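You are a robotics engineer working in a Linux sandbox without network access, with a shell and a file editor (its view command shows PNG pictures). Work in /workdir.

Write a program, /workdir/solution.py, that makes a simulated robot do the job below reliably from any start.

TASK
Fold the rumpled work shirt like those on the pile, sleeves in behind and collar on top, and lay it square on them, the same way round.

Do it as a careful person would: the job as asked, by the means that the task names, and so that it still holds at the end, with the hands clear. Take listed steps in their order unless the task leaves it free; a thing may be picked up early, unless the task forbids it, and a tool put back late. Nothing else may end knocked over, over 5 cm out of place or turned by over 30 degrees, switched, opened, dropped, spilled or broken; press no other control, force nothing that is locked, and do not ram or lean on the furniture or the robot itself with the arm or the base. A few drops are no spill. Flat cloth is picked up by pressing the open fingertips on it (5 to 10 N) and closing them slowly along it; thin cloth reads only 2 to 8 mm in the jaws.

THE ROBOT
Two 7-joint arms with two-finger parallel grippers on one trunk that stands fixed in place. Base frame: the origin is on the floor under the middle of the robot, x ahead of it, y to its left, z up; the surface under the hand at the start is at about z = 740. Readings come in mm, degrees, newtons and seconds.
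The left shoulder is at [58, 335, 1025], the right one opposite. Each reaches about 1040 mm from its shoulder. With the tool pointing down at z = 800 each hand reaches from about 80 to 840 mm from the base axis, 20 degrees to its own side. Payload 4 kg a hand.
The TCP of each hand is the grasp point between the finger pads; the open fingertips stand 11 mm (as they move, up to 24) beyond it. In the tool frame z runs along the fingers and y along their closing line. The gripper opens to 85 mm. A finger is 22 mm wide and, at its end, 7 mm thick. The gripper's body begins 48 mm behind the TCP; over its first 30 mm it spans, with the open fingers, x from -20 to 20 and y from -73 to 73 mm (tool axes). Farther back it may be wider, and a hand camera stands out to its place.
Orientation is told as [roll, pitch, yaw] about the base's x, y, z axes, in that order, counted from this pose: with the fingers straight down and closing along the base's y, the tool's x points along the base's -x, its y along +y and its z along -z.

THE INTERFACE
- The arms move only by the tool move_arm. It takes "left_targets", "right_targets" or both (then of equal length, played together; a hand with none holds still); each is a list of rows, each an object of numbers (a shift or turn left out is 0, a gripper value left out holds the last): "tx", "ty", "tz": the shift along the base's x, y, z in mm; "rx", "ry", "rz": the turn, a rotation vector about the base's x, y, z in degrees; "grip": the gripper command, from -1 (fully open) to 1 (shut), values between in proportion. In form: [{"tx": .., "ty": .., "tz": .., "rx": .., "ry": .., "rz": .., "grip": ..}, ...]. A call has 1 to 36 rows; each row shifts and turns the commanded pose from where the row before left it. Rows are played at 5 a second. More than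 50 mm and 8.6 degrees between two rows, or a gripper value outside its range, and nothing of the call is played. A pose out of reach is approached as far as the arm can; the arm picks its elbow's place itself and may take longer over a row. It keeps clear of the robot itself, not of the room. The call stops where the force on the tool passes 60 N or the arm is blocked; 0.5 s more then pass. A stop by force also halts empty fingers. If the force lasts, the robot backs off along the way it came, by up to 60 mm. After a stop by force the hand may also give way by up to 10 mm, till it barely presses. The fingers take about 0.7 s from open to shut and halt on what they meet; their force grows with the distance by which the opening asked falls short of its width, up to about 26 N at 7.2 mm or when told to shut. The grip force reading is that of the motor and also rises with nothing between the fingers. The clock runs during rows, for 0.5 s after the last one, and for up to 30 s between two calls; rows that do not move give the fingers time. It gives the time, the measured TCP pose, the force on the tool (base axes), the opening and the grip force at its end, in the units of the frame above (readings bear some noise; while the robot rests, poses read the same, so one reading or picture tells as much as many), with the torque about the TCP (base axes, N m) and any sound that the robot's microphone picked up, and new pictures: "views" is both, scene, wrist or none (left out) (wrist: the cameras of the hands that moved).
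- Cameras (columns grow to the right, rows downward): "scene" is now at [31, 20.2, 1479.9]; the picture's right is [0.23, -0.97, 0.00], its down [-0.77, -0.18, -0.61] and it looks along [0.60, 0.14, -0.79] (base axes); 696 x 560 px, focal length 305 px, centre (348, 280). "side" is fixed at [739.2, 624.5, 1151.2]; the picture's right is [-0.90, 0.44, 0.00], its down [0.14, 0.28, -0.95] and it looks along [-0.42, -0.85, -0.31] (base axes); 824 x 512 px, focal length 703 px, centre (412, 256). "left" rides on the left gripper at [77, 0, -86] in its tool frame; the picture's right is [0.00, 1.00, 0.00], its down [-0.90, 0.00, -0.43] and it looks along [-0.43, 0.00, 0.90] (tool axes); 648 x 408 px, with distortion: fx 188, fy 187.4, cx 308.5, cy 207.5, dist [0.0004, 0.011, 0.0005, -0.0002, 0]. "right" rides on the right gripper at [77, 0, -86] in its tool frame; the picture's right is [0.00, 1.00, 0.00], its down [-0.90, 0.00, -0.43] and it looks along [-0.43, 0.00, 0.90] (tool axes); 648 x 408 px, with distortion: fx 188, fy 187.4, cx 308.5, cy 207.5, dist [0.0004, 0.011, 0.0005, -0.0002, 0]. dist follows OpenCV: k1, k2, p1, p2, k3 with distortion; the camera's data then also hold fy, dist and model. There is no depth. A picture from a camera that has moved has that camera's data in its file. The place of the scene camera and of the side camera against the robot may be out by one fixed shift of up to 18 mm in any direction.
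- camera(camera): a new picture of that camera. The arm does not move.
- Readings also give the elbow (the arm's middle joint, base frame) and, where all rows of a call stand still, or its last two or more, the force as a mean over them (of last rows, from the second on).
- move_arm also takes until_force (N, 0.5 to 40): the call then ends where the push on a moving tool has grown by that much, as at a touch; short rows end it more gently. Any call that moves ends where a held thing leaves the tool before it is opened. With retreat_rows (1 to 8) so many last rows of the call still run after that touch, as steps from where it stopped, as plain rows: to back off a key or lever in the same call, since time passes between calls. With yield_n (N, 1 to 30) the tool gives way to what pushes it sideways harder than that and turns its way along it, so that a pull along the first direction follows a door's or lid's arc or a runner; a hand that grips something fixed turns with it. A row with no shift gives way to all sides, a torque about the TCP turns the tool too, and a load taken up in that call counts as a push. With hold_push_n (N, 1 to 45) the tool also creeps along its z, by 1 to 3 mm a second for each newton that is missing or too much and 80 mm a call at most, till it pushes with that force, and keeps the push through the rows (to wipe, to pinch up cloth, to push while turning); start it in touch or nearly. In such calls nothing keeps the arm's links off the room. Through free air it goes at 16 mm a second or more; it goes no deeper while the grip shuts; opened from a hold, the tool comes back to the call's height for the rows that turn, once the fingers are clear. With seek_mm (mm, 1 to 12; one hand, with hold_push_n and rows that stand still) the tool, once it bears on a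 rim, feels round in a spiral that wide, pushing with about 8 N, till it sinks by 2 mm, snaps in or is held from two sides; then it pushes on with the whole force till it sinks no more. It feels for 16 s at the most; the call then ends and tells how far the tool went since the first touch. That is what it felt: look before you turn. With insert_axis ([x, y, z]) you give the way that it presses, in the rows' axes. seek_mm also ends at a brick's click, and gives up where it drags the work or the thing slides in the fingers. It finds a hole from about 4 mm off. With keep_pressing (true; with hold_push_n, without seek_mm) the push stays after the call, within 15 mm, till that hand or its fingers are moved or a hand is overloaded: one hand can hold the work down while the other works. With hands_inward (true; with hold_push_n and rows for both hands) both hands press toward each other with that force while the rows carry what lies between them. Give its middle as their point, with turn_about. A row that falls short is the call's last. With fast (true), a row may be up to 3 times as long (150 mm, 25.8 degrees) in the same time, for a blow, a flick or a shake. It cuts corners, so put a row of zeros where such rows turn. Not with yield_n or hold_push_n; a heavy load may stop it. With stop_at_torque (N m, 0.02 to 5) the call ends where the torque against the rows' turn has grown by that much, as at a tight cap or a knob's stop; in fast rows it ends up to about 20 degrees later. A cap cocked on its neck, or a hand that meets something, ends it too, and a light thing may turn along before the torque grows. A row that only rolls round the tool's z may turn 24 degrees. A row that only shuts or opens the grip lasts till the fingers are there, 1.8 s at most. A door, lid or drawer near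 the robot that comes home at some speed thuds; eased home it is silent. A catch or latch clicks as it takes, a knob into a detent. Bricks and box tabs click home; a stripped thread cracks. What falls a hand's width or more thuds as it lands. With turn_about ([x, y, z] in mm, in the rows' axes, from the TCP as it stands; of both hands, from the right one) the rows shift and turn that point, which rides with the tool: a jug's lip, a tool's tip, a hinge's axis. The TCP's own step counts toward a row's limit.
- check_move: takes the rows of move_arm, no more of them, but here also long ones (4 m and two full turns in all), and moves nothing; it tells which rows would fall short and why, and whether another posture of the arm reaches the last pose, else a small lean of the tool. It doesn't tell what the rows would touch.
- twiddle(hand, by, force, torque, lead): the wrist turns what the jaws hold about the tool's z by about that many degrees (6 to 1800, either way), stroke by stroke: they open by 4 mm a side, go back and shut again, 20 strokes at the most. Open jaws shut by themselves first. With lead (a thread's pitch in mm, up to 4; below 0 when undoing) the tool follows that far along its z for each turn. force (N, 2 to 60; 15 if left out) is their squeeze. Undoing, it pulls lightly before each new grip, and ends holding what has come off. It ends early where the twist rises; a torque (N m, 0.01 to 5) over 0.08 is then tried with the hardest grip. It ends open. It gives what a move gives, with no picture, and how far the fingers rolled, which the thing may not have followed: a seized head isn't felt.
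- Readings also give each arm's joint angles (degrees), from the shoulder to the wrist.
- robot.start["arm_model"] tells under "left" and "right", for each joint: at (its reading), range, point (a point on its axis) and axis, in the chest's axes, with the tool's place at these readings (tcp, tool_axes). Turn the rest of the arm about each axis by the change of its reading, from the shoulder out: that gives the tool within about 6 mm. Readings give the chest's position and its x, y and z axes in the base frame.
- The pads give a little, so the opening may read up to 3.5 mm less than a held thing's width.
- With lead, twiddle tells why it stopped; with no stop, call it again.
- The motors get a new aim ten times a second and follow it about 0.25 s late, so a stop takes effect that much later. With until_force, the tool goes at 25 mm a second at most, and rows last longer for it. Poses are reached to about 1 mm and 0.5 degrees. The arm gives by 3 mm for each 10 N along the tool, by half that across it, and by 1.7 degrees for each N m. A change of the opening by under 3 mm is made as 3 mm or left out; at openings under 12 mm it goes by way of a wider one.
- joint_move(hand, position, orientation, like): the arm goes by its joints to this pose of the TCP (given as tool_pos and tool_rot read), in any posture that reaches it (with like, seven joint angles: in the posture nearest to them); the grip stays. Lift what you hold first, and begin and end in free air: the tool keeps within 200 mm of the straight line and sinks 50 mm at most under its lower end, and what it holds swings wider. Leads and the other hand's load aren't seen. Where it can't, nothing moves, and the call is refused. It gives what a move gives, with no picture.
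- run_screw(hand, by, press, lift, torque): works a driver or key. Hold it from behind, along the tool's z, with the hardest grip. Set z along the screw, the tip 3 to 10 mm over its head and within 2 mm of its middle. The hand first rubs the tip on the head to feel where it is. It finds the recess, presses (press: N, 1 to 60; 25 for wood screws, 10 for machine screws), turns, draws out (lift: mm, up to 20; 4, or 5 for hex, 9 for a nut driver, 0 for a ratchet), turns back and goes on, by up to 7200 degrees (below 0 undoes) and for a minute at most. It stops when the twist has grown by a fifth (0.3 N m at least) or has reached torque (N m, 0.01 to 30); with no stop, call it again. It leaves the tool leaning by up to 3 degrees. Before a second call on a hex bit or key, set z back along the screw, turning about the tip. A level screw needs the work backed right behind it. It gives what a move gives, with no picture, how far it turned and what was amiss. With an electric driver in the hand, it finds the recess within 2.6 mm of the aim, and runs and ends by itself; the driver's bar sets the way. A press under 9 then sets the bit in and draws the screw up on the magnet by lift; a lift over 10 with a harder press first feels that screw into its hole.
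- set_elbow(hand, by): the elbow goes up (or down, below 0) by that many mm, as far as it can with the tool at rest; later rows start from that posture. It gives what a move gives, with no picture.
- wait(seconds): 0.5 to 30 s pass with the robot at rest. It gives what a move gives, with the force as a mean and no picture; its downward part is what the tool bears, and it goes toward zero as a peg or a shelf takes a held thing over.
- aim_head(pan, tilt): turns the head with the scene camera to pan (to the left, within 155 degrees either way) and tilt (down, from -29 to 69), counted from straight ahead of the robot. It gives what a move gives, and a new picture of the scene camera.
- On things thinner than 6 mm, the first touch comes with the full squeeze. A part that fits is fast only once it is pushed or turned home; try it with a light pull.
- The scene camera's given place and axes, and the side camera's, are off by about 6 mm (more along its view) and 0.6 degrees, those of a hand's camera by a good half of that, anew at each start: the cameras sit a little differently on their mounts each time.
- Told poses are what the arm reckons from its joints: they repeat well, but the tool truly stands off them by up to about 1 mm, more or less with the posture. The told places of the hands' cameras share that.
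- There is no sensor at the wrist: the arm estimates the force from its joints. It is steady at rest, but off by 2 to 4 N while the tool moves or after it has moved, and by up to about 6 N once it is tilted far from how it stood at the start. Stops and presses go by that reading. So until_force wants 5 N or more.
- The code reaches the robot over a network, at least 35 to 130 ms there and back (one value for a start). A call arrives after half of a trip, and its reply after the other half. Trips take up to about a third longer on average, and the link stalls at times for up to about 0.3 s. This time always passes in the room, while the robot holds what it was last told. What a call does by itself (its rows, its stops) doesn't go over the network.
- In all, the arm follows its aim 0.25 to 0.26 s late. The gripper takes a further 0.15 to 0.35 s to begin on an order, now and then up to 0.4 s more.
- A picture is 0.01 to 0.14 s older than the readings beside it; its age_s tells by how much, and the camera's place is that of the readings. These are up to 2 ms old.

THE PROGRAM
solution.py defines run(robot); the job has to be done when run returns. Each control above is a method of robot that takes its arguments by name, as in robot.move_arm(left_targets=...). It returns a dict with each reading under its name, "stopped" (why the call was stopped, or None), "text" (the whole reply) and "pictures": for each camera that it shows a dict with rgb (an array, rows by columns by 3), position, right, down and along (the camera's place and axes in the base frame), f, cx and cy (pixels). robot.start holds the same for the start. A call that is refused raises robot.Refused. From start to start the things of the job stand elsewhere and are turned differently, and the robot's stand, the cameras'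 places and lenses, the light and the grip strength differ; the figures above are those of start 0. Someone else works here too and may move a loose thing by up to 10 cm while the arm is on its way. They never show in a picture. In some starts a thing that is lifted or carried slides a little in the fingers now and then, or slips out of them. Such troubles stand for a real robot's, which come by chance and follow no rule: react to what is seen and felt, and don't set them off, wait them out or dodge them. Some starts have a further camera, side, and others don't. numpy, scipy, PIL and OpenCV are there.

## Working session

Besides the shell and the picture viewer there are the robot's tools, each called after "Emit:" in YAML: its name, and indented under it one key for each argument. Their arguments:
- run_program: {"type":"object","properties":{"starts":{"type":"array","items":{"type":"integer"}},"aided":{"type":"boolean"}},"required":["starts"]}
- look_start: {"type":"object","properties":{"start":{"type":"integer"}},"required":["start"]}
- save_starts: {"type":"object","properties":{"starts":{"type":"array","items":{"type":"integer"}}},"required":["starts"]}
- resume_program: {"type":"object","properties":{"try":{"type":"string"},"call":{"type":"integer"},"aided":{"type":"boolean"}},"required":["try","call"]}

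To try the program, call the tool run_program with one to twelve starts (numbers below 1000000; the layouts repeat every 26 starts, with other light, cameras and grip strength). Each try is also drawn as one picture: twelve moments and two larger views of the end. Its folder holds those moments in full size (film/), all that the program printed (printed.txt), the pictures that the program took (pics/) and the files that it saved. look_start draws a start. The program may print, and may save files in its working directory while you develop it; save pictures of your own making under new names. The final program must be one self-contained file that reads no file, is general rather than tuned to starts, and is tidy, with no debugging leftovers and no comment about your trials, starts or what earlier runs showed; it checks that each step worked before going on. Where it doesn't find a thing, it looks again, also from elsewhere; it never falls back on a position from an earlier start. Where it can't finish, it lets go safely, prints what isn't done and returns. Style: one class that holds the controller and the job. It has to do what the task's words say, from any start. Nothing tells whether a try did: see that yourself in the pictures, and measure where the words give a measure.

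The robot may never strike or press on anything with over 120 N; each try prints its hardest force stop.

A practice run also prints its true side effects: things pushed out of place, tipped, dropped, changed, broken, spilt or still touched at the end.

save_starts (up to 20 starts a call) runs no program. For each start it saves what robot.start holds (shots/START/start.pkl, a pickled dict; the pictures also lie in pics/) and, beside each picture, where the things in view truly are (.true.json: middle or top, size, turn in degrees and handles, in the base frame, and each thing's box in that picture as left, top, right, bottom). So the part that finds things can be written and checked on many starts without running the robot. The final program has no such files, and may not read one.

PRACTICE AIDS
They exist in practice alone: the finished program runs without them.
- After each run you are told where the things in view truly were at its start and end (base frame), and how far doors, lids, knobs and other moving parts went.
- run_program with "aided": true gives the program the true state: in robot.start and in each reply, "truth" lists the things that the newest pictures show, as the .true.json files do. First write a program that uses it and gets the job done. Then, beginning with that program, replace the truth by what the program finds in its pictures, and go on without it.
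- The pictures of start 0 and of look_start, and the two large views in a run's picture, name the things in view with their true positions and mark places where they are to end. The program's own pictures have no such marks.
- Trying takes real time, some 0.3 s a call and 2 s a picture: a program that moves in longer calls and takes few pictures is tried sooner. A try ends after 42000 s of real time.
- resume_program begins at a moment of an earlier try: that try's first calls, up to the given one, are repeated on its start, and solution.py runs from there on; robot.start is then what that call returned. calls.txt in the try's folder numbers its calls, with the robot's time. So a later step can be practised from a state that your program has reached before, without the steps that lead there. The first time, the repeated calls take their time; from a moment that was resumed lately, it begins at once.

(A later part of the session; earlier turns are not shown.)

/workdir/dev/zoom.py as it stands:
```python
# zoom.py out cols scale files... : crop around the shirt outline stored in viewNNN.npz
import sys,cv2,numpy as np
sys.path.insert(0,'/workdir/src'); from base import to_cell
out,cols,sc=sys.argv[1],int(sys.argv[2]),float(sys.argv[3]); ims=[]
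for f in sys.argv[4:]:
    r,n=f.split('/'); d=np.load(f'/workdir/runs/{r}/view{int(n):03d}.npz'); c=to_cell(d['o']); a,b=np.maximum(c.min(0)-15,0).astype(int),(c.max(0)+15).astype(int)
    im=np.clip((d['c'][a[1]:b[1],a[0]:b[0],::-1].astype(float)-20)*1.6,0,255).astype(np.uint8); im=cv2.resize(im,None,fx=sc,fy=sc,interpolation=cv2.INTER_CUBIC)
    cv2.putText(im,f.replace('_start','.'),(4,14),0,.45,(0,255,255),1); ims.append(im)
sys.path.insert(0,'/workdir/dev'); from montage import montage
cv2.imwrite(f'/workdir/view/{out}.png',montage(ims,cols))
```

```bash
cd /workdir; sed -n 700,960p src/base.py; cat src/devbot.py; cat solution.py
```

```text
            self.park("right", end - 280)
        else:
            self.park("left", y + 330)
        self.carry({hand: [above((x, y), 790)]}, step=90, ease=3, yaws={hand: 180.0}, straighten=True)
        self.carry({hand: [above((x, y), 660), above((x, end), 70)]}, step=60, ease=1)
        self.release({hand: np.array([0.0, -10.0])}, width=70)

    def trail(self, view, direction):
        """Take the shirt by its outermost spot in this direction and let it down in a line."""
        spot = self.heap_spot(view, direction)
        hand = min(HANDS, key=lambda h: self.pinch_pose(h, *spot, scoop=8)[3] + 20 * (h == "right"))
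        if hand == "left":
            self.park("right", spot[0][1] - 330)
        else:
            self.park("left", spot[0][1] + 330)
        self.take(view, lambda seen: {hand: self.heap_spot(seen, direction)}, ONE_LAYER, **THICK_PINCH, floor=2)
        self.trail_down(hand)

    def lay_by_diagonal(self, view, choose, **how):
        """Hang the shirt from the left hand, take its lowest corner with the right, and lay it out between them."""
        x, y = self.edge + 220, self.middle - 170
        self.park("right", min(y - 260, choose(view)[0][1] - 340))
        self.take(view, lambda seen: {"left": choose(seen)}, ONE_LAYER, **how)
        self.park("right", y - 260)
        self.carry({"left": [above((x, y), 860)]}, step=90, ease=3, yaws={"left": 180.0})
        self.carry({"left": [above((x, y + 10), 770), above((x, y + 380), 420)],
                    "right": [self.tip("right"), [x - 20, y - 200, 1030]]}, step=60, ease=1, yaws={"right": 180.0})
        for attempt in range(3):
            tail = self.shirt_in(*top_view([self.call("camera", camera="right")["pictures"]["right"]], TABLE + 4))
            spot = tail.rim(tail.farthest([0, -1]), give=40, inset=13 + 8 * attempt)
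            try:
                self.pinch({"right": spot}, 44 + 16 * attempt)
                break
            except Slip:
                self.holding.discard("right")
                self.check_hold()
                self.play({"right": [(self.tip("right"), self.orientation("right"), -1.0)]})
                self.glide({"right": [[x - 20, y - 200, 1030]]}, step=90, ease=0, yaws={"right": 180.0})
        else:
            raise Setback("the lowest corner could not be pinched")
        half = min(y + 780 - spot[0][1], 720.0, self.room - 70) / 2
        far = min(self.edge + 530, 850.0)
        ends = {"left": np.array([far, self.middle + half - 10]), "right": np.array([far, self.middle - half - 10])}
        self.lay(ends, 530)
        return list(ends.values())

    def lay_by_side(self, view, pose, sign):
        """Take one side by its shoulder and hem corner, and lay the shirt along the table with that side farthest."""
        def choose(seen):
            return {"left": seen.rim(place(pose, SHOULDER_HOLD * [sign, 1]), give=30),
                    "right": seen.rim(seen.hem_corner(pose, sign), give=40)}

        held = self.take(view, choose)
        target = (self.axis, self.middle - 345, 90.0)
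        ends = {"left": place(target, SHOULDER_HOLD - (52, 20)), "right": place(target, (186, 18))}
        self.lay(ends, 365 + SHOULDER_HOLD[0] - 10, turn=wrap(90 - heading(held["left"] - held["right"])) / 2)

    def open_pose(self, view):
        """The shirt's pose if it lies open with its collar to the left, else None; and whether it lies flat, too."""
        points, normals = sample(whole(SHIRT))
        body = np.abs(points[:, 0]) < 241
        guess = search(view.depth, view.outline, (points[body], normals[body]), np.zeros(2), range(66, 120, 6))[0]
        pose, corners, neck, cost = view.frame(guess, 200)
        length, skew = np.linalg.norm(neck[:2] - pose[:2]), abs(wrap(neck[2] - pose[2]))
        slant = abs(wrap(heading(corners[-1] - corners[1]) - 90 - pose[2]))
        width = min(np.ptp(view.edges(pose, along)) for along in (40, 200, 330))
        creases = view.creases(pose, FOLD, 30, 600)
        self.note("flat?", pose=pose, collar=cost, length=length, skew=skew, hem=slant, width=width, up=view.face_up(pose), creases=creases)
        if cost > 7 or not 590 < length < 690 or max(skew, slant) > 16 or width < 385:
            return None, False
        return pose, cost < 6 and 620 < length < 680 and skew < 9 and slant < 8 and width > 425 and creases < 0.03

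    def spread(self):
        """Lay the shirt flat and face down along the table; returns its view and pose."""
        ends, flips = [], 0
        for _ in range(9):
            view = self.survey()
            pose, flat = self.open_pose(view)
            if pose is not None and flat and not view.face_up(pose):
                return view, pose
            if pose is not None and flips < 4:
                flips += 1
                self.lay_by_side(view, pose, -1)
                continue
            sides = []
            for sign in (1, -1):
                pose, cost = view.side(sign)
                expected = any(np.linalg.norm(place(pose, (240 * sign, 0)) - end) < 130 for end in ends)
                self.note("side", sign=sign, pose=pose, cost=cost, expected=expected, up=view.face_up(pose))
                if cost < (20 if expected else 9.5) and flips < 4:
                    sides.append((cost, sign, pose))
            _, sign, pose = min(sides, key=lambda side: side[0], default=(0, 0, None))
            if sign and wrap(pose[2]) > 0:
                self.lay_by_side(view, pose, sign)
                ends, flips = [np.array([self.axis + 240, self.middle - 345])], flips + 1
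            elif not (ends or sign) and self.pinch_pose("left", *self.heap_spot(view, RIGHT), 7, 8, hover=170)[0] is not None:
                ends = self.lay_by_diagonal(view, lambda seen: self.heap_spot(seen, RIGHT), **THICK_PINCH, floor=7)
            else:
                self.trail(view, -RIGHT if sign else RIGHT)
                ends, flips = self.lay_by_diagonal(self.survey(), lambda seen: seen.rim(seen.farthest([0, 1]), give=40)), 0
        raise Setback("the shirt would not lie flat")

    # ---- folding ----

    def fold_over(self, spots, targets, rise, pull_in):
        """Swing the pinched edge over in an arc from `spots` to `targets`."""
        inward = unit(spots["left"] - spots["right"]) * pull_in / 2
        ways = {}
        for hand, nearer in zip(HANDS, (-inward, inward)):
            middle, radius = (spots[hand] + targets[hand]) / 2 + nearer, (spots[hand] - targets[hand]) / 2
            ways[hand] = [above(middle + radius * np.cos(angle), rise + 0.8 * np.linalg.norm(radius) * np.sin(angle))
                          for angle in np.radians([25, 50, 75, 105, 130, 155, 180])]
        self.carry(ways, step=max(36.0, min(46.0, np.linalg.norm(radius) / 5)), ease=1)

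    def fold_side(self, view, pose, sign):
        """Fold the far (+1) or the near (-1) side with its sleeve onto the back."""
        def choose(seen):
            shoulder = seen.rim(place(pose, (268, 590)), give=55) if sign > 0 else seen.rim(place(pose, (-275, 568)), give=30)
            return {"left": shoulder, "right": seen.rim(seen.hem_corner(pose, sign), give=40)}

        held = self.take(view, choose, lift=15)
        slack = {"left": 48, "right": 24}
        targets = {hand: place(pose, unplace(pose, xy) * [-1, 1] + [sign * (2 * FOLD + slack[hand]), 0]) for hand, xy in held.items()}
        self.fold_over(held, targets, 14, self.pull_in)
        self.release({hand: place((0, 0, pose[2]), (-wipe * sign, 0)) for hand, wipe in (("left", 36), ("right", 50))})
        view = self.survey(7)
        self.note("sides", edges=[view.edges(pose, a) for a in (40, 150, 300, 450, 570)], neck=unplace(pose, view.frame(pose, 120)[2][:2]))
        return view

    def far_and_near(self, spots):
        """Share out two spots that lie one behind the other; the near hand ducks under the far one's arm."""
        spots = sorted(spots, key=lambda spot: -spot[0][0])
        far, near = min((HANDS, HANDS[::-1]), key=lambda hands: max(
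            self.pinch_pose(hand, *spot, 3.0)[3] for hand, spot in zip(hands, spots)) + 8 * (hands[0] == "right"))
        self.duck[near] = 1.0
        return dict(zip((far, near), spots))

    def fold_hem(self, view, pose):
        """Roll the hem over onto the shoulders; returns the package's view and the pose that the hem had."""
        pose, _, neck, _ = view.frame(pose, 120)
        length, way = np.linalg.norm(neck[:2] - pose[:2]), toward(pose[2])

        def choose(seen):
            return self.far_and_near([(place(pose, (across, seen.ends(pose, across)[0] + 14)), pose[2] + 180, 45.0)
                                      for across in seen.edges(pose, 40) + (26, -26)])

        held = self.take(view, choose, floor=2.0, scoop=4, lift=20)
        drag = place(pose, (0, 620))[1] - max(300.0, place(self.pile, whole(FOLDED))[:, 1].max() + 375)
        if drag > 40:
            self.carry({hand: [above(xy + 8 * way, 70), above(xy + (12 - drag) * way, 70)] for hand, xy in held.items()}, ease=1)
            pose, held = np.append(pose[:2] - drag * way, pose[2]), {hand: xy - drag * way for hand, xy in held.items()}
        reach = 2 * (length + 15 - FOLDED_LENGTH) - 76
        stations = ((30, 75), (110, 85), (reach - 150, 85), (reach - 40, 46), (reach, self.hem_height))
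        self.carry({hand: [above(xy + ahead * way, height) for ahead, height in stations] for hand, xy in held.items()}, ease=1)
        self.release({hand: 58 * way for hand in HANDS})
        view = self.survey(12)
        self.note("package", edges=[view.edges(pose, a) for a in (350, 400, 500, 570)], ends=[view.ends(pose, a) for a in (-115, -75, 0, 75, 115)])
        return view, pose

    # ---- stacking ----

    def slide_pile(self, target, lean=0.0):
        """Push the pile sideways to the pose `target` with the right hand's spread fingertips, low on its side."""
        way = target[:2] - self.pile[:2]
        across = place((0, 0, self.pile[2]), (1, 0))
        normal = heading(across * np.sign(way @ across))
        slant = np.clip(wrap(heading(way) - normal), -28, 28)
        push = toward(normal + slant)
        contact = self.pile[:2] - push * (FOLD + 9) / np.cos(np.radians(slant))
        distance = way @ push
        yaw = yaw_for("right", contact + way / 2, self.pile[2])

        def low(mark, height=0.0):
            xy, turn = contact + mark * push, (target[2] - self.pile[2]) * np.clip(2 * mark / distance, 0, 1)
            for skew in range(0, 50, 5):
                tilt = least_lean("right", above(xy, 60 * (mark < 0)), toward(self.pile[2] + turn - 90 + skew))
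                if tilt is not None and tilt < 30:
                    break
            else:
                raise Setback("the pile's side is out of reach")
            pitched = leaning(toward(self.pile[2] + turn - 90 + skew), max(lean, tilt) if tilt > -1 else tilt)
            turn = pitched * Rotation.from_euler("z", yaw + turn, degrees=True)
            return above(xy, height + 2.5 + np.abs(turn.as_matrix()[2, :2]) @ [11, 39] - retraction(64)), turn, opening(64)

        self.approach({"right": (*low(-45)[:2], yaw)}, 64)
        marks = np.append([-45, -30, -15, 0, 12], np.linspace(30, max(distance - 10, 30), 2 + int(distance / 36)))
        self.play({"right": [low(-45, 15)] + [low(mark) for mark in marks[marks < distance]]
                   + [low(distance), low(distance - 40, 5), low(distance - 40, 150)]})
        self.yaw["right"] += target[2] - self.pile[2]
        self.pile = np.append(self.pile[:2] + distance * push, target[2])

    def fetch_pile(self, view):
        """Slide the pile toward the folded shirt if the left hand could not otherwise reach over it."""
        self.locate_pile()
        wanted = max(-corner[1] - np.sqrt(max(reach ** 2 - corner[0] ** 2, 0)) for corner, reach in zip(
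            place(self.pile, [(-115, 205), (-115, -180)]) - SHOULDER["left"][:2], self.reaches))
        room = view.outline[:, 1].min() - place(self.pile, whole(FOLDED))[:, 1].max() - 70
        if min(wanted, room) > 30:
            if self.pile_home is None:
                self.pile_home = self.pile.copy()
            self.slide_pile(self.pile + [0, min(wanted, room), 0])
            self.locate_pile()

    def return_pile(self):
        self.locate_pile(PILE_TOP + 8)
        for _ in range(3):
            if self.pile_home is None or abs(self.pile_home[1] - self.pile[1]) < 15:
                return
            self.slide_pile(self.pile_home, lean=15.0 * (self.pile_home[1] < self.pile[1]))
            self.locate_pile(PILE_TOP + 8)

    def stack(self, view, pose):
        """Lift the package by its fold, turn it, and lay it on the pile collar first, toward the robot."""
        pose = view.package(pose)
        sides, length = view.edges(pose, 45), max(view.ends(pose, across)[1] for across in (-75, 75))
        self.note("stack", pose=pose, sides=sides, length=length)
        across = {"left": sides[1] - self.grip_in, "right": sides[0] + self.grip_in}
        self.duck["right"] = 1.6
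        self.grip_fold(view, pose, across)
        held = {hand: unplace(pose, self.tip(hand)[:2]) for hand in HANDS}
        bite = np.mean([xy[1] for xy in held.values()])
        hang = length - self.bite
        across = {hand: xy[0] for hand, xy in held.items()}
        self.carry({hand: [above(place(pose, (across[hand], bite + ahead * hang)), rise * hang + 15)
                           for ahead, rise in ((0, 0.1), (0.15, 0.5), (0.3, 0.9), (0.2, 1.15))] for hand in HANDS}, step=38, views="both")
        lift, last = PILE_TOP - TABLE, self.bite - length / 2
        origin, start = place(pose, (0, bite + 0.2 * hang)), place(self.pile, (0, last + hang + 25))
        turn = wrap(self.pile[2] + 180 - pose[2])
        yaws = {hand: np.clip(self.yaw[hand] + turn, *(heading(self.pile[:2] - SHOULDER[hand][:2]) + 180 + np.array([-115, 115])))
                for hand in HANDS}
        self.carry({hand: [above(place((*(origin + (start - origin) * done), pose[2] + turn * done), (across[hand], 0)), hang + lift + 35)
                           for done in np.linspace(0.2, 1, 5)] for hand in HANDS}, yaws=yaws, step=38, ease=5, straighten=True, views="both")
        stations = ((hang + 25, hang), (hang - 25, hang - 40), (90, 70), (35, 30), (0, 20))
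        self.carry({hand: [above(place(self.pile, (-across[hand], last + ahead)), lift + height) for ahead, height in stations]
                    for hand in HANDS}, step=36, ease=2, views="both")
        self.release({hand: place((0, 0, self.pile[2]), (0, -self.last_wipe)) for hand in HANDS}, width=40)

    def grip_fold(self, view, pose, across):
        if self.layers:
            self.pinch_layers({hand: (place(pose, (across[hand], view.ends(pose, across[hand])[0] - 7)), pose[2] + 180, 20.0)
                               for hand in HANDS}, *self.layers)
        else:
            self.take(view, lambda seen: {hand: (place(pose, (across[hand], seen.ends(pose, across[hand])[0] + 18)), pose[2] + 180, 25.0)
                                          for hand in HANDS}, width=54, floor=3.0, scoop=5, lift=15)

    pull_in, hem_height, reaches, grip_in, bite, last_wipe, layers = 10, 24, (930, 860), 32, 45, 45, None

    def prepare(self):
        self.home()
        self.find_workspace()
        self.calibrate("right", self.pile[:2], PILE_TOP - 6)
        heap = centre(self.survey(30).outline)
        self.park("right", heap[1] - 450)
        self.calibrate("left", heap, TABLE + 30)

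    def note(self, what, **facts):
        pass
import sys,os,time,pickle,traceback; sys.path.insert(0,'/workdir/src')
from base import *
def rnd(v):
    try: return np.round(np.array(v,float),3 if np.abs(np.array(v,float)).max()<1 else 1).tolist()
    except Exception: return v
class Dev(ShirtFolder):
    def __init__(s,robot):
        super().__init__(robot); s.f=open('log.txt','a'); s.n=0; s.t0=time.time(); s.truth=robot.start.get('truth')
    def log(s,*a): print(*a,file=s.f,flush=True)
    def note(s,what,**k): s.log('   >>',what,*[f'{a}={rnd(b)}' for a,b in k.items()])
    def call(s,control,**k):
        r=super().call(control,**k); s.n+=1; st=s.state
        f=lambda k:np.round(st[k]).astype(int).tolist()
        who=[x.name for x in traceback.extract_stack()[::-1]]; who=[w for w in who if w not in('play','glide','carry','call')][:2]
        rows=len(k.get('left_targets') or k.get('right_targets') or [])
        lean=lambda h:int(np.degrees(np.arccos(min(1,s.orientation(h).apply(UP)[2]))))
        s.log(f"#{s.n} [{st['t']:.1f}|{time.time()-s.t0:.0f}] {'<'.join(who)}({rows})",*[f"{h[0].upper()}{s.tip(h).round().astype(int).tolist()} w{st[h+'_width']} t{lean(h)} F{int(np.linalg.norm(st[h+'_wrist_force']))} j3,7:{int(st[h+'_joint angles'][2])},{int(st[h+'_joint angles'][6])}" for h in HANDS],r.get('stopped') or '',*[l[:200] for l in r.get('text','').split('\n') if 'reach' in l or 'sound' in l or 'CLOSE' in l])
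        if who[0]=='pinch' and k.get('fast') is False: open('texts.txt','a').write(f"#{s.n}\n{r['text']}\n")
        if r.get('truth') and r.get('pictures') and s.n%1==0:
            s.truth=r['truth']
        return r
    def dump(s,v):
        cv2.imwrite(f'map{s.n:03d}.png',np.clip(v.colours[...,::-1],0,255).astype(np.uint8))
        np.savez_compressed(f'view{s.n:03d}.npz',c=np.clip(v.colours,0,255).astype(np.uint8),b=v.blue.astype(np.float16),o=v.outline)
        pickle.dump({k:x for k,x in s.__dict__.items() if k in('edge','middle','axis','room','pile','yaw','pile_home','bias')},open(f'state{s.n:03d}.pkl','wb'))
        for t in s.truth or []:
            if 'rumpled' in t['name']: s.log('     T',np.array(t['own_corners']).astype(int).tolist(),'neck',np.array(t['neck']).astype(int).tolist(),t['lies_open'],t['top_z'],*(['C',np.array(t['corners']+[t['centre']]).astype(int).tolist()] if s.n>70 else []))
    def carry(s,ways,**k):
        k.setdefault('views','scene'); return super().carry(ways,**k)
    def survey(s,*a):
        v=super().survey(*a); s.dump(v); return v
    def locate_pile(s,*a):
        v=super().locate_pile(*a); s.note('pile',pose=s.pile,true=[t['centre']+[t['yaw']+90] for t in s.truth or [] if 'folded' in t['name']]); return v

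    def stack_a(self, view, pose):
        pose = view.package(pose)
        sides, length = view.edges(pose, 280), max(view.ends(pose, across)[1] for across in (-75, 75))
        across = {"left": sides[1] - 36, "right": sides[0] + 36}
        top = {hand: view.ends(pose, across[hand])[1] for hand in HANDS}
        self.note("stack", pose=pose, sides=sides, top=list(top.values()), length=length)
        self.duck["right"] = 1.0
        self.pinch_layers({"left": (place(pose, (across["left"], top["left"] + 7)), pose[2], 15.0),
                           "right": (place(pose, (across["right"], top["right"] + 7)), pose[2] + 10, 15.0)}, 84, (14, 30))
        hang = np.mean([unplace(pose, self.tip(hand)[:2])[1] for hand in HANDS])
        across = {hand: unplace(pose, self.tip(hand)[:2])[0] for hand in HANDS}
        turn=wrap(self.pile[2] + 180 - pose[2]); first=-length/2-18
        self.carry({hand: [above(place(pose, (across[hand], hang - back * hang)), rise * hang + 15)
                           for back, rise in ((0, 0.1), (0.25, 0.6), (0.7, 1.0), (0.75, 1.15))] for hand in HANDS})
        middle, start = place(pose, (0, 0.25 * hang)), place(self.pile, (0, first))
        yaws = {hand: np.clip(self.yaw[hand] + turn, *(heading(self.pile[:2] - SHOULDER[hand][:2]) + 180 + np.array([-115, 115]))) for hand in HANDS}
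        lift = PILE_TOP - TABLE
        self.carry({hand: [above(place((*(middle + (start - middle) * done), pose[2] + turn * done), (-across[hand]*-1, 0)), hang + lift + 35)
                           for done in np.linspace(0.2, 1, 5)] for hand in HANDS}, yaws=yaws, ease=4, straighten=True, views="both")
        self.carry({hand: [above(place(self.pile, (-across[hand], first + ahead * hang)), lift + 18 + rise * (hang - 18))
                           for ahead, rise in ((0, 1), (0.05, 0.93), (0.25, 0.76), (0.55, 0.47), (0.85, 0.16), (1, 0))] for hand in HANDS},
                   step=36, ease=2, views="both")
        poses={}
        for hand in HANDS:
            a=-across[hand]; way=[above(place(self.pile,(a*k,first+hang+d)),lift+h) for k,d,h in((.97,25,14),(.94,55,9),(.9,85,5),(.9,120,4),(.9,125,90))]
            poses[hand]=[(self.tip(hand),self.orientation(hand),opening(36))]+[(p,attitude(hand,p,self.yaw[hand]),None) for p in way]
        self.holding=set(); self.play(poses)
    def result(b):
        pile=b.pile.copy(); v=b.locate_pile(PILE_TOP+15); b.dump(v); b.pile=pile
        b.note('placed',edges=[v.edges(pile,a) for a in(-150,0,120)],ends=[v.ends(pile,a) for a in(-115,-75,0,75,115)],print=unplace(pile,v.lettering()).mean(0) if len(v.lettering()) else 0)
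        for t in b.truth or []:
            if 'rumpled' in t['name'] and any('folded' in q['name'] for q in b.truth):
                P=[q for q in b.truth if 'folded' in q['name']][0]; P=np.array(P['centre'][:2]+[P['yaw']+90])
                b.note('true',corners=unplace(P,np.array(t['corners'])[:,:2]),centre=unplace(P,t['centre'][:2]),neck=unplace(P,t['neck'][:2]),own=unplace(P,np.array(t['own_corners'])[:,:2]),top=t['top_z']-779)
        b.call('aim_head',pan=heading(pile[:2]),tilt=42)
import sys; sys.path.insert(0,'/workdir/src')
from devbot import *
V={22:dict(),1:dict(layers=(60,(6,14)),bite=52),8:dict(grip_in=50,pull_in=2),11:dict(layers=(50,(10,24)),last_wipe=30,hem_height=30),21:dict(old=1,reaches=(860,860)),18:dict(grip_in=40,last_wipe=20)}
def job(b,v={}):
    b.__dict__.update(v)
    try:
        b.prepare(); b.note('ws',edge=b.edge,middle=b.middle,axis=b.axis,room=b.room)
        b.call('aim_head',pan=heading([550,b.middle-100]),tilt=42)
        view,pose=b.spread()
        for sign in(1,-1): view=b.fold_side(view,pose,sign)
        view,pose=b.fold_hem(view,pose); b.fetch_pile(view)
        (b.stack_a if v.get('old') else b.stack)(view,pose)
        b.result()
        if hasattr(b.robot,'arm'): b.return_pile()
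    except Setback as e:
        b.log('SETBACK',e); b.let_go(); b.survey()
def run(robot):
    job(Dev(robot),V[int(os.getcwd().split('start')[-1])%26])
```

```bash
cd /workdir; cat dev/mock2.py; cat dev/dry.py | head -60; cat dev/lg.py dev/last.py
```

```text
"""kinematic dry run of the job with drawn shirt states: reach, joint limits, clearance between arms"""
import sys,os; sys.path[:0]=['/workdir/dev','/workdir/src','/workdir']
from mock import Mock,kin
from devbot import *
import solution
from dry import *
def segd(a,b,c,d):
    t=np.linspace(0,1,8)[:,None]; return np.linalg.norm((a+(b-a)*t)[:,None]-(c+(d-c)*t)[None],axis=-1).min()
class M(Mock):
    def caps(s,h):
        p,R,P,_=s.arm[h].fk(s.q[h]); f=lambda *v:p+R@np.array(v,float); g=22+s.st[h+'_width']*.4
        return [(P[1],P[3],50),(P[3],P[5],46),(P[5],f(0,0,-120),46),(f(0,-g,-65),f(0,g,-65),22),(f(77,-10,-90),f(77,10,-90),22),(f(0,0,-50),f(0,0,10),14)]
    def move_arm(s,left_targets=None,right_targets=None,**kw):
        n=len(left_targets or right_targets); assert n<=36; text=''; best=(1e9,)
        for k in range(n):
            r=super().move_arm(left_targets and left_targets[k:k+1],right_targets and right_targets[k:k+1],**kw); s.st['t']-=.6
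            if r['text'] and not text: text=f'row {k} '+r['text']
            A,B=s.caps('left'),s.caps('right')
            best=min(best,min((segd(a[0],a[1],b[0],b[1])-a[2]-b[2],k,i,j) for i,a in enumerate(A) for j,b in enumerate(B)))
        if best[0]<45: text+=f'CLOSE {best[0]:.0f} {best[1:]}\n'
        j7=max(abs(s.q[h][k]) for h in s.q for k in(0,2,4,6))
        if j7>150: text+=f'CLOSE j7 {j7:.0f}\n'
        return s.out(.6,text)
for i in (map(int,sys.argv[1:]) if sys.argv[1:] else LAY):
    d=f'/tmp/mock_start{i}'; os.makedirs(d,exist_ok=True); os.chdir(d)
    if os.path.exists('log.txt'): os.remove('log.txt')
    m=M(i); b=D(m); b.setup(i)
    solution.job(b,solution.V.get(i,{})); print('==',i,'t',round(m.st['t']),'middle',round(b.middle),flush=True); os.system("grep -E 'reach|CLOSE|SETB' log.txt | sed 's/ w[0-9.]* / /g; s/ F0//g' | cut -c1-230")
import sys; sys.path[:0]=['/workdir/src']
from devbot import *
import base,os
LAY={1:(322,392,(676,-653,8)),3:(362,442,(688,-643,-11)),6:(270,242,(572,-747,16)),8:(220,392,(534,-698,17)),10:(270,940,(540,-139,7)),18:(322,880,(599,-58,-2)),22:(366,342,(640,-737,-10)),21:(268,342,(624,-582,14)),5:(220,792,(503,-158,-16)),11:(220,442,(457,-483,10)),25:(270,742,(573,-236,22)),20:(318,292,(612,-725,-8))}
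class D(Dev):
    def draw(s,poly,text=None):
        m=region(poly); c=np.full(m.shape+(3,),110,np.float32); c[m]=(55,95,150); b=m*np.float32(1)
        if text is not None:
            t=region(text); c[t]=200; b[t]=0
        return View(c,b,outlines(m,100)[0])
    def survey(s,*a):
        s.scan({"left": s.middle + 210, "right": s.middle - 210}); s.k+=1; P=(s.axis,s.middle-332,90); S=whole(SHIRT); x=s.edge+270
        box=lambda x0,x1,y0,y1:[(x0,y0),(x1,y0),(x1,y1),(x0,y1)]
        if s.k<=2: return s.draw(np.array([(x,s.middle-90)+125*toward(a) for a in range(0,360,20)]))
        if s.k==3:
            far=min(s.edge+530,850); h=np.array([far,s.middle-360]); p=np.array([0,0,139.]); p[:2]=h-place(p,(-240,0))
            return s.draw(place(p,np.vstack([SHIRT[1:]*[-1,1],SHIRT[:4:-1],[(300,480)]])))
        S[:,0]=np.minimum(S[:,0],255)
        if s.k==4: return s.draw(place(P,S),place(P,box(-60,60,460,480)))
        if s.k==6: S[:,0]=np.minimum(S[:,0],FOLD)
        if s.k>=7: S[:,0]=np.clip(S[:,0],-FOLD,FOLD)
        if s.k==8:
            S[:,1]=np.maximum(S[:,1],300); e=place(s.pile,whole(FOLDED))[:,1].max()
            P=(s.axis,min(s.middle-332,max(300,e+375)-620),90)
        return s.draw(place(P,S))
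    def find_workspace(s): s.scan({"left": 290, "right": -290}); s.locate_pile()
    def shirt_in(s,c,b): x,y=s.edge+220,s.middle-190; return s.draw(np.array([(x,y),(x-60,y+300),(x+60,y+300)]))
    def locate_pile(s,*a):
        y=s.pile[1]
        s.park("left",y+560)
        s.scan({"right": max(y, -640.0)}); return s.draw(place(s.pile,whole(FOLDED)))
    def dump(s,v): pass
    def check_hold(s): pass
    def call(s,control,**k):
        if 'views' in k: k['views']='none'
        if control=='camera': return {'pictures':{'right':None}}
        r=dict(super().call(control,**k)); r['pictures']={'left':None,'right':None}
        s.log('        J',*[np.round(s.state[h+'_joint angles']).astype(int).tolist() for h in HANDS],'swivel',*[round(s.swivel(h)) for h in HANDS])
        open('texts.txt','a').write(f"#{s.n}\n{r['text']}\n")
        return r
    def setup(b,i):
        base.top_view=lambda *a:(0,MAP_X*0)
        b.k=0; b.edge,left,pile=LAY[i]; b.pile=np.array(pile,float)
        right=place(b.pile,whole(FOLDED))[:,1].max()+8; b.room=left-right
        b.middle=float(np.clip(100,min(right+380,(left+right)/2),max(left-380,(left+right)/2))); b.axis=float(max(b.edge+305,605)); b.want=int(os.environ.get('C',1))
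import re,sys
for l in open(f'/workdir/runs/{sys.argv[1]}/log.txt'):
    if re.match(r"#\d+ \S+ (scan|raise_el|approach|home|locate)",l) and ("reach" not in l or "] raise_el" in l): continue
    n=re.match(r'#(\d+)',l)
    if n: cur=int(n.group(1))
    if len(sys.argv)>2 and ('cur' not in dir() or not int(sys.argv[2])<=cur<=int(sys.argv[3])): continue
    print(re.sub(r' j3,7:\S+| F[0-4]\b|(?<=\d)\.0\b','',l.rstrip()).replace(', ',',')[:240])
# last.py N scale run... : the last N top views of each run
import glob,subprocess,sys
n=int(sys.argv[1]); a=[]
for r in sys.argv[3:]:
    v=sorted(glob.glob(f'/workdir/runs/{r}/view*.npz')); v=([v[0]]*n+v)[-n:]
    a+=[f'{r}/{int(f[-7:-4])}' for f in v]
subprocess.run(['python3','/workdir/dev/zoom.py','z',str(n),sys.argv[2]]+a)
```

```bash
cd /workdir; ls runs/016_start1 | head -50; python3 dev/lg.py 016_start1 | cut -c1-250; cat dev/zoom.py
```

```text
calls.txt
film
film.png
log.txt
map017.png
map030.png
map046.png
map058.png
map070.png
map080.png
map093.png
map106.png
map116.png
map141.png
pics
printed.txt
solution.py
state017.pkl
state030.pkl
state046.pkl
state058.pkl
state070.pkl
state080.pkl
state093.pkl
state106.pkl
state116.pkl
state141.pkl
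texts.txt
view017.npz
view030.npz
view046.npz
view058.npz
view070.npz
view080.npz
view093.npz
view106.npz
view116.npz
view141.npz
   >> pile pose=[680.9,-660,10.7] true=[[680,-651,769,11],[685,-651,749,8]]
#7 [26.6|57] calibrate<prepare(2) L[656,290,1075] w85.1 t3 R[604,-622,1093] w85.1 t3
#8 [28.9|62] calibrate<prepare(5) L[656,290,1075] w85.1 t3 R[641,-552,1092] w85.1 t14
#10 [34|71] calibrate<prepare(5) L[656,290,1076] w85.1 t3 R[605,-619,1091] w85.1 t15
#12 [37.7|79] calibrate<prepare(5) L[656,290,1076] w85.1 t3 R[570,-689,1091] w85.1 t15
#14 [42.1|87] calibrate<prepare(5) L[656,290,1076] w85.1 t3 R[605,-620,1092] w85.1 t15
   >> bias right bias=[-0.6,6.2,0] lean=15
     T [[551,31,795],[464,8,741],[527,34,741],[551,-106,741]] neck [545,-19,744] 0.13 873
#18 [50.1|103] park<prepare(3) L[473,230,1075] w85.1 t0 R[440,-445,1075] w85.1 t0
#19 [51.6|106] calibrate<prepare(3) L[513,22,1098] w85.1 t0 R[440,-445,1075] w85.1 t0
#20 [54.6|112] calibrate<prepare(5) L[558,85,1100] w85.1 t5 R[440,-445,1075] w85.1 t0
#22 [58.3|117] calibrate<prepare(5) L[514,21,1098] w85.1 t5 R[440,-445,1075] w85.1 t0
#24 [62.4|125] calibrate<prepare(5) L[471,-41,1098] w85.1 t5 R[440,-444,1075] w85.1 t0
#26 [66.2|132] calibrate<prepare(5) L[515,21,1099] w85.1 t5 R[440,-444,1075] w85.1 t0
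   >> bias left bias=[-1.6,-3.7,0] lean=5
   >> ws edge=322 middle=20 axis=627 room=890.5
#28 [69.6|138] job<run(0) L[515,21,1099] w85.1 t4 R[440,-444,1075] w85.1 t0
     T [[551,31,795],[464,8,741],[527,34,741],[551,-106,741]] neck [545,-19,744] 0.13 873
   >> flat? pose=[506,-88,57.1] collar=15 length=649.7 skew=10.7 hem=13.7 width=0 up=0 creases=0.031
   >> side sign=1 pose=[9.6,51.5,378.8] cost=44.5 expected=0 up=0
   >> side sign=-1 pose=[958.3,-304.1,119.5] cost=42.4 expected=0 up=0
#31 [77.1|155] park<lay_by_diagonal(4) L[708,230,1076] w85.1 t13 R[442,-430,1073] w85.1 t0
#35 [86.9|290] pinch<take(8) L[577,-91,777] w8 t7 R[441,-430,1073] w85.1 t0
#36 [90.4|478] lay_by_diagonal<spread(13) L[541,-150,1600] w8 t81 R[441,-430,1073] w85.1 t0
#37 [94.2|718] lay_by_diagonal<spread(12) L[543,230,1160] w7.2 t1 R[520,-351,1030] w85.1 t0
#38 [94.2|724] lay_by_diagonal<spread(0) L[543,230,1160] w7.2 t1 R[520,-351,1030] w85.1 t0
#41 [100.4|966] pinch<lay_by_diagonal(6) L[543,229,1160] w7.2 t1 R[602,-46,770] w2.9 t0
#42 [104|1104] lay<lay_by_diagonal(11) L[308,349,1310] w7.7 t23 R[309,-328,1309] w2.9 t22
#43 [108.5|1319] lay<lay_by_diagonal(19) L[852,349,753] w7.7 t14 F9 R[850,-330,748] w2.9 t14
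#44 [112.7|1560] release<lay(5) L[888,364,837] w23.7 t22 R[888,-344,837] w24 t21
     T [[550,-18,745],[879,-343,742],[459,-84,751],[850,358,756]] neck [600,255,742] 0.58 783
   >> flat? pose=[671,-228,72.2] collar=12.8 length=647 skew=1.3 hem=12 width=185.8 up=0 creases=0.029
   >> side sign=1 pose=[677.3,-297.4,100.8] cost=25.1 expected=1 up=0
   >> side sign=-1 pose=[1059.2,-184.5,137.7] cost=9.2 expected=1 up=0
#52 [130.4|1717] pinch<take(6) L[483,6,770] w2.4 t0 R[878,-335,774] w2.9 t20
#53 [134|1814] lay<lay_by_side(14) L[239,230,1397] w2.4 t38 R[239,-306,1397] w2.9 t40
#54 [139|1969] lay<lay_by_side(21) L[838,229,748] w2.4 t13 R[813,-308,748] w2.9 t7
#55 [141.8|2046] release<lay(5) L[876,244,837] w24.3 t20 R[852,-322,839] w23.7 t16
     T [[387,-324,749],[847,-330,742],[794,225,755],[293,192,686]] neck [612,327,742] 0.91 773
   >> flat? pose=[618,-330,90.9] collar=1.3 length=654.3 skew=1.3 hem=2.8 width=474.2 up=1 creases=0
#64 [166.6|2319] pinch<take(6) L[352,233,771] w4.5 t3 R[391,-313,770] w2.9 t1
#65 [169.7|2474] lay<lay_by_side(11) L[240,229,1397] w4 t38 R[240,-307,1397] w2.9 t41
#66 [174.7|2692] lay<lay_by_side(21) L[837,230,750] w4 t13 R[813,-307,748] w2.9 t6
#67 [178.1|2796] release<lay(5) L[874,245,835] w24 t21 R[852,-322,837] w23.7 t16
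     T [[822,-321,752],[344,-306,745],[296,239,704],[764,236,752]] neck [639,340,742] 0.91 762
   >> flat? pose=[585,-315,85] collar=2.1 length=660.3 skew=0.282 hem=2.8 width=462.4 up=0 creases=0.024
#76 [199.4|3176] pinch<take(6) L[861,248,758] w6.4 t18 R[812,-314,758] w2.9 t9
#77 [201.7|3285] fold_over<fold_side(7) L[737,254,756] w6.4 t0 R[665,-298,754] w2.9 t0
#78 [203.9|3374] release<fold_side(5) L[700,257,844] w24.3 t0 R[615,-293,843] w24 t0
     T [[627,-301,767],[346,-305,748],[296,239,705],[715,238,749]] neck [638,341,742] 0.76 780 C [[721,-324,753],[718,357,742],[308,262,735],[346,-305,748],[577,44,745]]
   >> sides edges=[[-239.1,140.5],[-239.3,149],[-244.4,148],[-313.7,134.9],[-309.1,112.4]] neck=[-5.1,656.3]
#87 [219.2|3476] pinch<take(6) L[362,276,756] w2.4 t3 R[361,-298,756] w1.9 t4 stopped in row 6 (right hand): the held thing left the tool; the commanded pose is now the measured one
#88 [220.8|3515] pinch<take(1) L[362,276,756] w2.4 t3 R[360,-297,756] w1.9 t4
#89 [221.6|3535] take<fold_side(1) L[361,277,751] w2.4 t1 R[360,-298,750] w1.9 t2
#90 [223.8|3581] release<take(5) L[346,309,840] w24.3 t0 R[336,-322,841] w24 t0
     T [[618,-303,767],[342,-297,742],[307,248,704],[711,236,749]] neck [635,342,742] 0.76 780 C [[712,-326,754],[716,355,742],[313,268,739],[340,-303,751],[571,44,745]]
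#100 [240.4|3708] pinch<take(6) L[360,280,756] w2.9 t4 R[353,-295,757] w3.2 t5
#101 [243.8|3805] fold_over<fold_side(10) L[582,256,755] w2.9 t0 R[514,-304,754] w3.2 t0
#102 [246.8|3868] release<fold_side(5) L[618,253,843] w24 t0 R[563,-308,843] w24.3 t0
     T [[601,-303,767],[546,-304,763],[536,241,752],[695,233,749]] neck [622,340,742] 0.49 779 C [[720,331,754],[531,353,744],[452,-315,742],[699,-327,742],[609,39,748]]
   >> sides edges=[[-135.5,124],[-144.5,130.2],[-140.1,131.8],[-135,118.8],[-123.2,98.1]] neck=[-14.8,653.8]
#112 [264.6|4028] pinch<take(6) L[478,-304,769] w2.4 t33 R[682,-316,762] w3.5 t3
#113 [268.4|4156] fold_hem<job(15) L[517,252,763] w2.4 t7 R[722,240,764] w3.2 t29
#114 [271.2|4236] release<fold_hem(5) L[522,310,852] w24.3 t5 R[726,298,851] w24.3 t38
     T [[636,262,761],[559,233,754],[535,243,749],[694,234,747]] neck [621,340,742] 0.26 784 C [[701,352,742],[531,353,744],[479,1,750],[736,-8,758],[618,154,753]]
   >> package edges=[[-135,134.3],[-134.7,130.7],[-133.2,125.4],[-128.6,118.3]] ends=[[315.5,606.7],[312.3,683.7],[311.4,661.1],[318.9,676],[323.8,614.6]]
   >> pile pose=[680.7,-653.7,10.7] true=[[680,-651,769,11],[685,-651,749,8]]
#124 [295.5|4289] slide_pile<fetch_pile(24) L[473,229,1075] w85.1 t0 R[680,-477,887] w64 t0
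#125 [296.4|4290] park<locate_pile(1) L[439,274,1075] w85.1 t0 R[680,-477,887] w64 t0
   >> pile pose=[665.5,-288,13.2] true=[[665,-285,769,13],[669,-285,749,11]]
   >> stack pose=[601.9,-8.8,87] sides=[-134.3,134.2] length=367.7
#131 [307.1|4333] pinch_layers<grip_fold(4) L[715,11,743] w60.5 t8 R[490,19,744] w60 t19 F6
   >> down left=[715.5,10.4,741.1] right=[490.6,19.7,743.3]
#132 [310.5|4484] pinch_layers<grip_fold(5) L[725,32,750] w8.3 t15 F5 R[484,43,748] w3.5 t23
   >> shut left=[724.5,31.6,746.3] right=[483.9,41.7,748.3]
#133 [314|4620] stack<job(14) L[727,93,1113] w8 t20 R[488,106,1118] w3.5 t35
#134 [319.4|4794] stack<job(24) L[842,-124,1129] w8 t52 R[896,-357,1129] w3.5 t40
#135 [323.3|4914] stack<job(16) L[510,-198,802] w8 t0 R[565,-436,800] w3.5 t0
#136 [325.7|4976] release<stack(5) L[466,-209,891] w40 t0 R[521,-445,889] w40.3 t0
#137 [328.8|4981] park<locate_pile(5) L[440,272,1075] w40 t0 R[521,-445,889] w40.3 t0
   >> pile pose=[665.1,-284,11.4] true=[[665,-285,769,13],[669,-285,749,11]]
     T [[724,-195,788],[785,-376,784],[795,-385,790],[733,-192,802]] neck [849,-224,767] 0.3 820 C [[867,-361,787],[817,-128,768],[461,-186,798],[525,-437,806],[653,-277,793]]
   >> placed edges=[[-145,128],[-145.4,137.9],[-133.7,133.2]] ends=[[-185.5,180.2],[-187.4,190],[-184.4,192.2],[-176.5,197.6],[-175.4,188.4]] print=[-19.1,32]
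   >> true corners=[[119.5,179.7],[-118.8,183.4],[-142.4,-176.5],[116.6,-170.6]] centre=[-10.5,-9.9] neck=[-18,193] own=[[-74.4,77.7],[115.7,96.5],[126.7,104.2],[-75.3,87.2]] top=41
#142 [336.8|4997] result<job(0) L[440,272,1075] w40 t0 R[708,-288,1075] w85.1 t13
#143 [337.6|4998] park<locate_pile(1) L[440,272,1075] w40 t0 R[708,-288,1075] w85.1 t13
   >> pile pose=[661.7,-283.9,11.5] true=[[665,-285,769,13],[669,-285,749,11]]
#151 [353.3|5139] slide_pile<return_pile(24) L[441,272,1075] w40 t0 R[671,-464,891] w64.3 t15
   >> pile pose=[677.9,-646.5,11.8] true=[[687,-648,769,13],[691,-645,749,10]]
# zoom.py out cols scale files... : crop around the shirt outline stored in viewNNN.npz
import sys,cv2,numpy as np
sys.path.insert(0,'/workdir/src'); from base import to_cell
out,cols,sc=sys.argv[1],int(sys.argv[2]),float(sys.argv[3]); ims=[]
for f in sys.argv[4:]:
    r,n=f.split('/'); d=np.load(f'/workdir/runs/{r}/view{int(n):03d}.npz'); c=to_cell(d['o']); a,b=np.maximum(c.min(0)-15,0).astype(int),(c.max(0)+15).astype(int)
    im=np.clip((d['c'][a[1]:b[1],a[0]:b[0],::-1].astype(float)-20)*1.6,0,255).astype(np.uint8); im=cv2.resize(im,None,fx=sc,fy=sc,interpolation=cv2.INTER_CUBIC)
    cv2.putText(im,f.replace('_start','.'),(4,14),0,.45,(0,255,255),1); ims.append(im)
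sys.path.insert(0,'/workdir/dev'); from montage import montage
cv2.imwrite(f'/workdir/view/{out}.png',montage(ims,cols))
```

```bash
cd /workdir; ls runs/016_start1/film; python3 dev/zoom.py z 5 1.0 016_start1/70 016_start1/80 016_start1/106 016_start1/116 016_start1/141 $(for s in 11 22; do ls runs/016_start$s/view*.npz | tail -5 | sed 's#runs/##; s#view##; s#.npz##'; done)
```

```text
00_0s.png
01_29s.png
02_58s.png
03_83s.png
04_104s.png
05_130s.png
06_167s.png
07_199s.png
08_240s.png
09_285s.png
10_319s.png
11_360s.png
```

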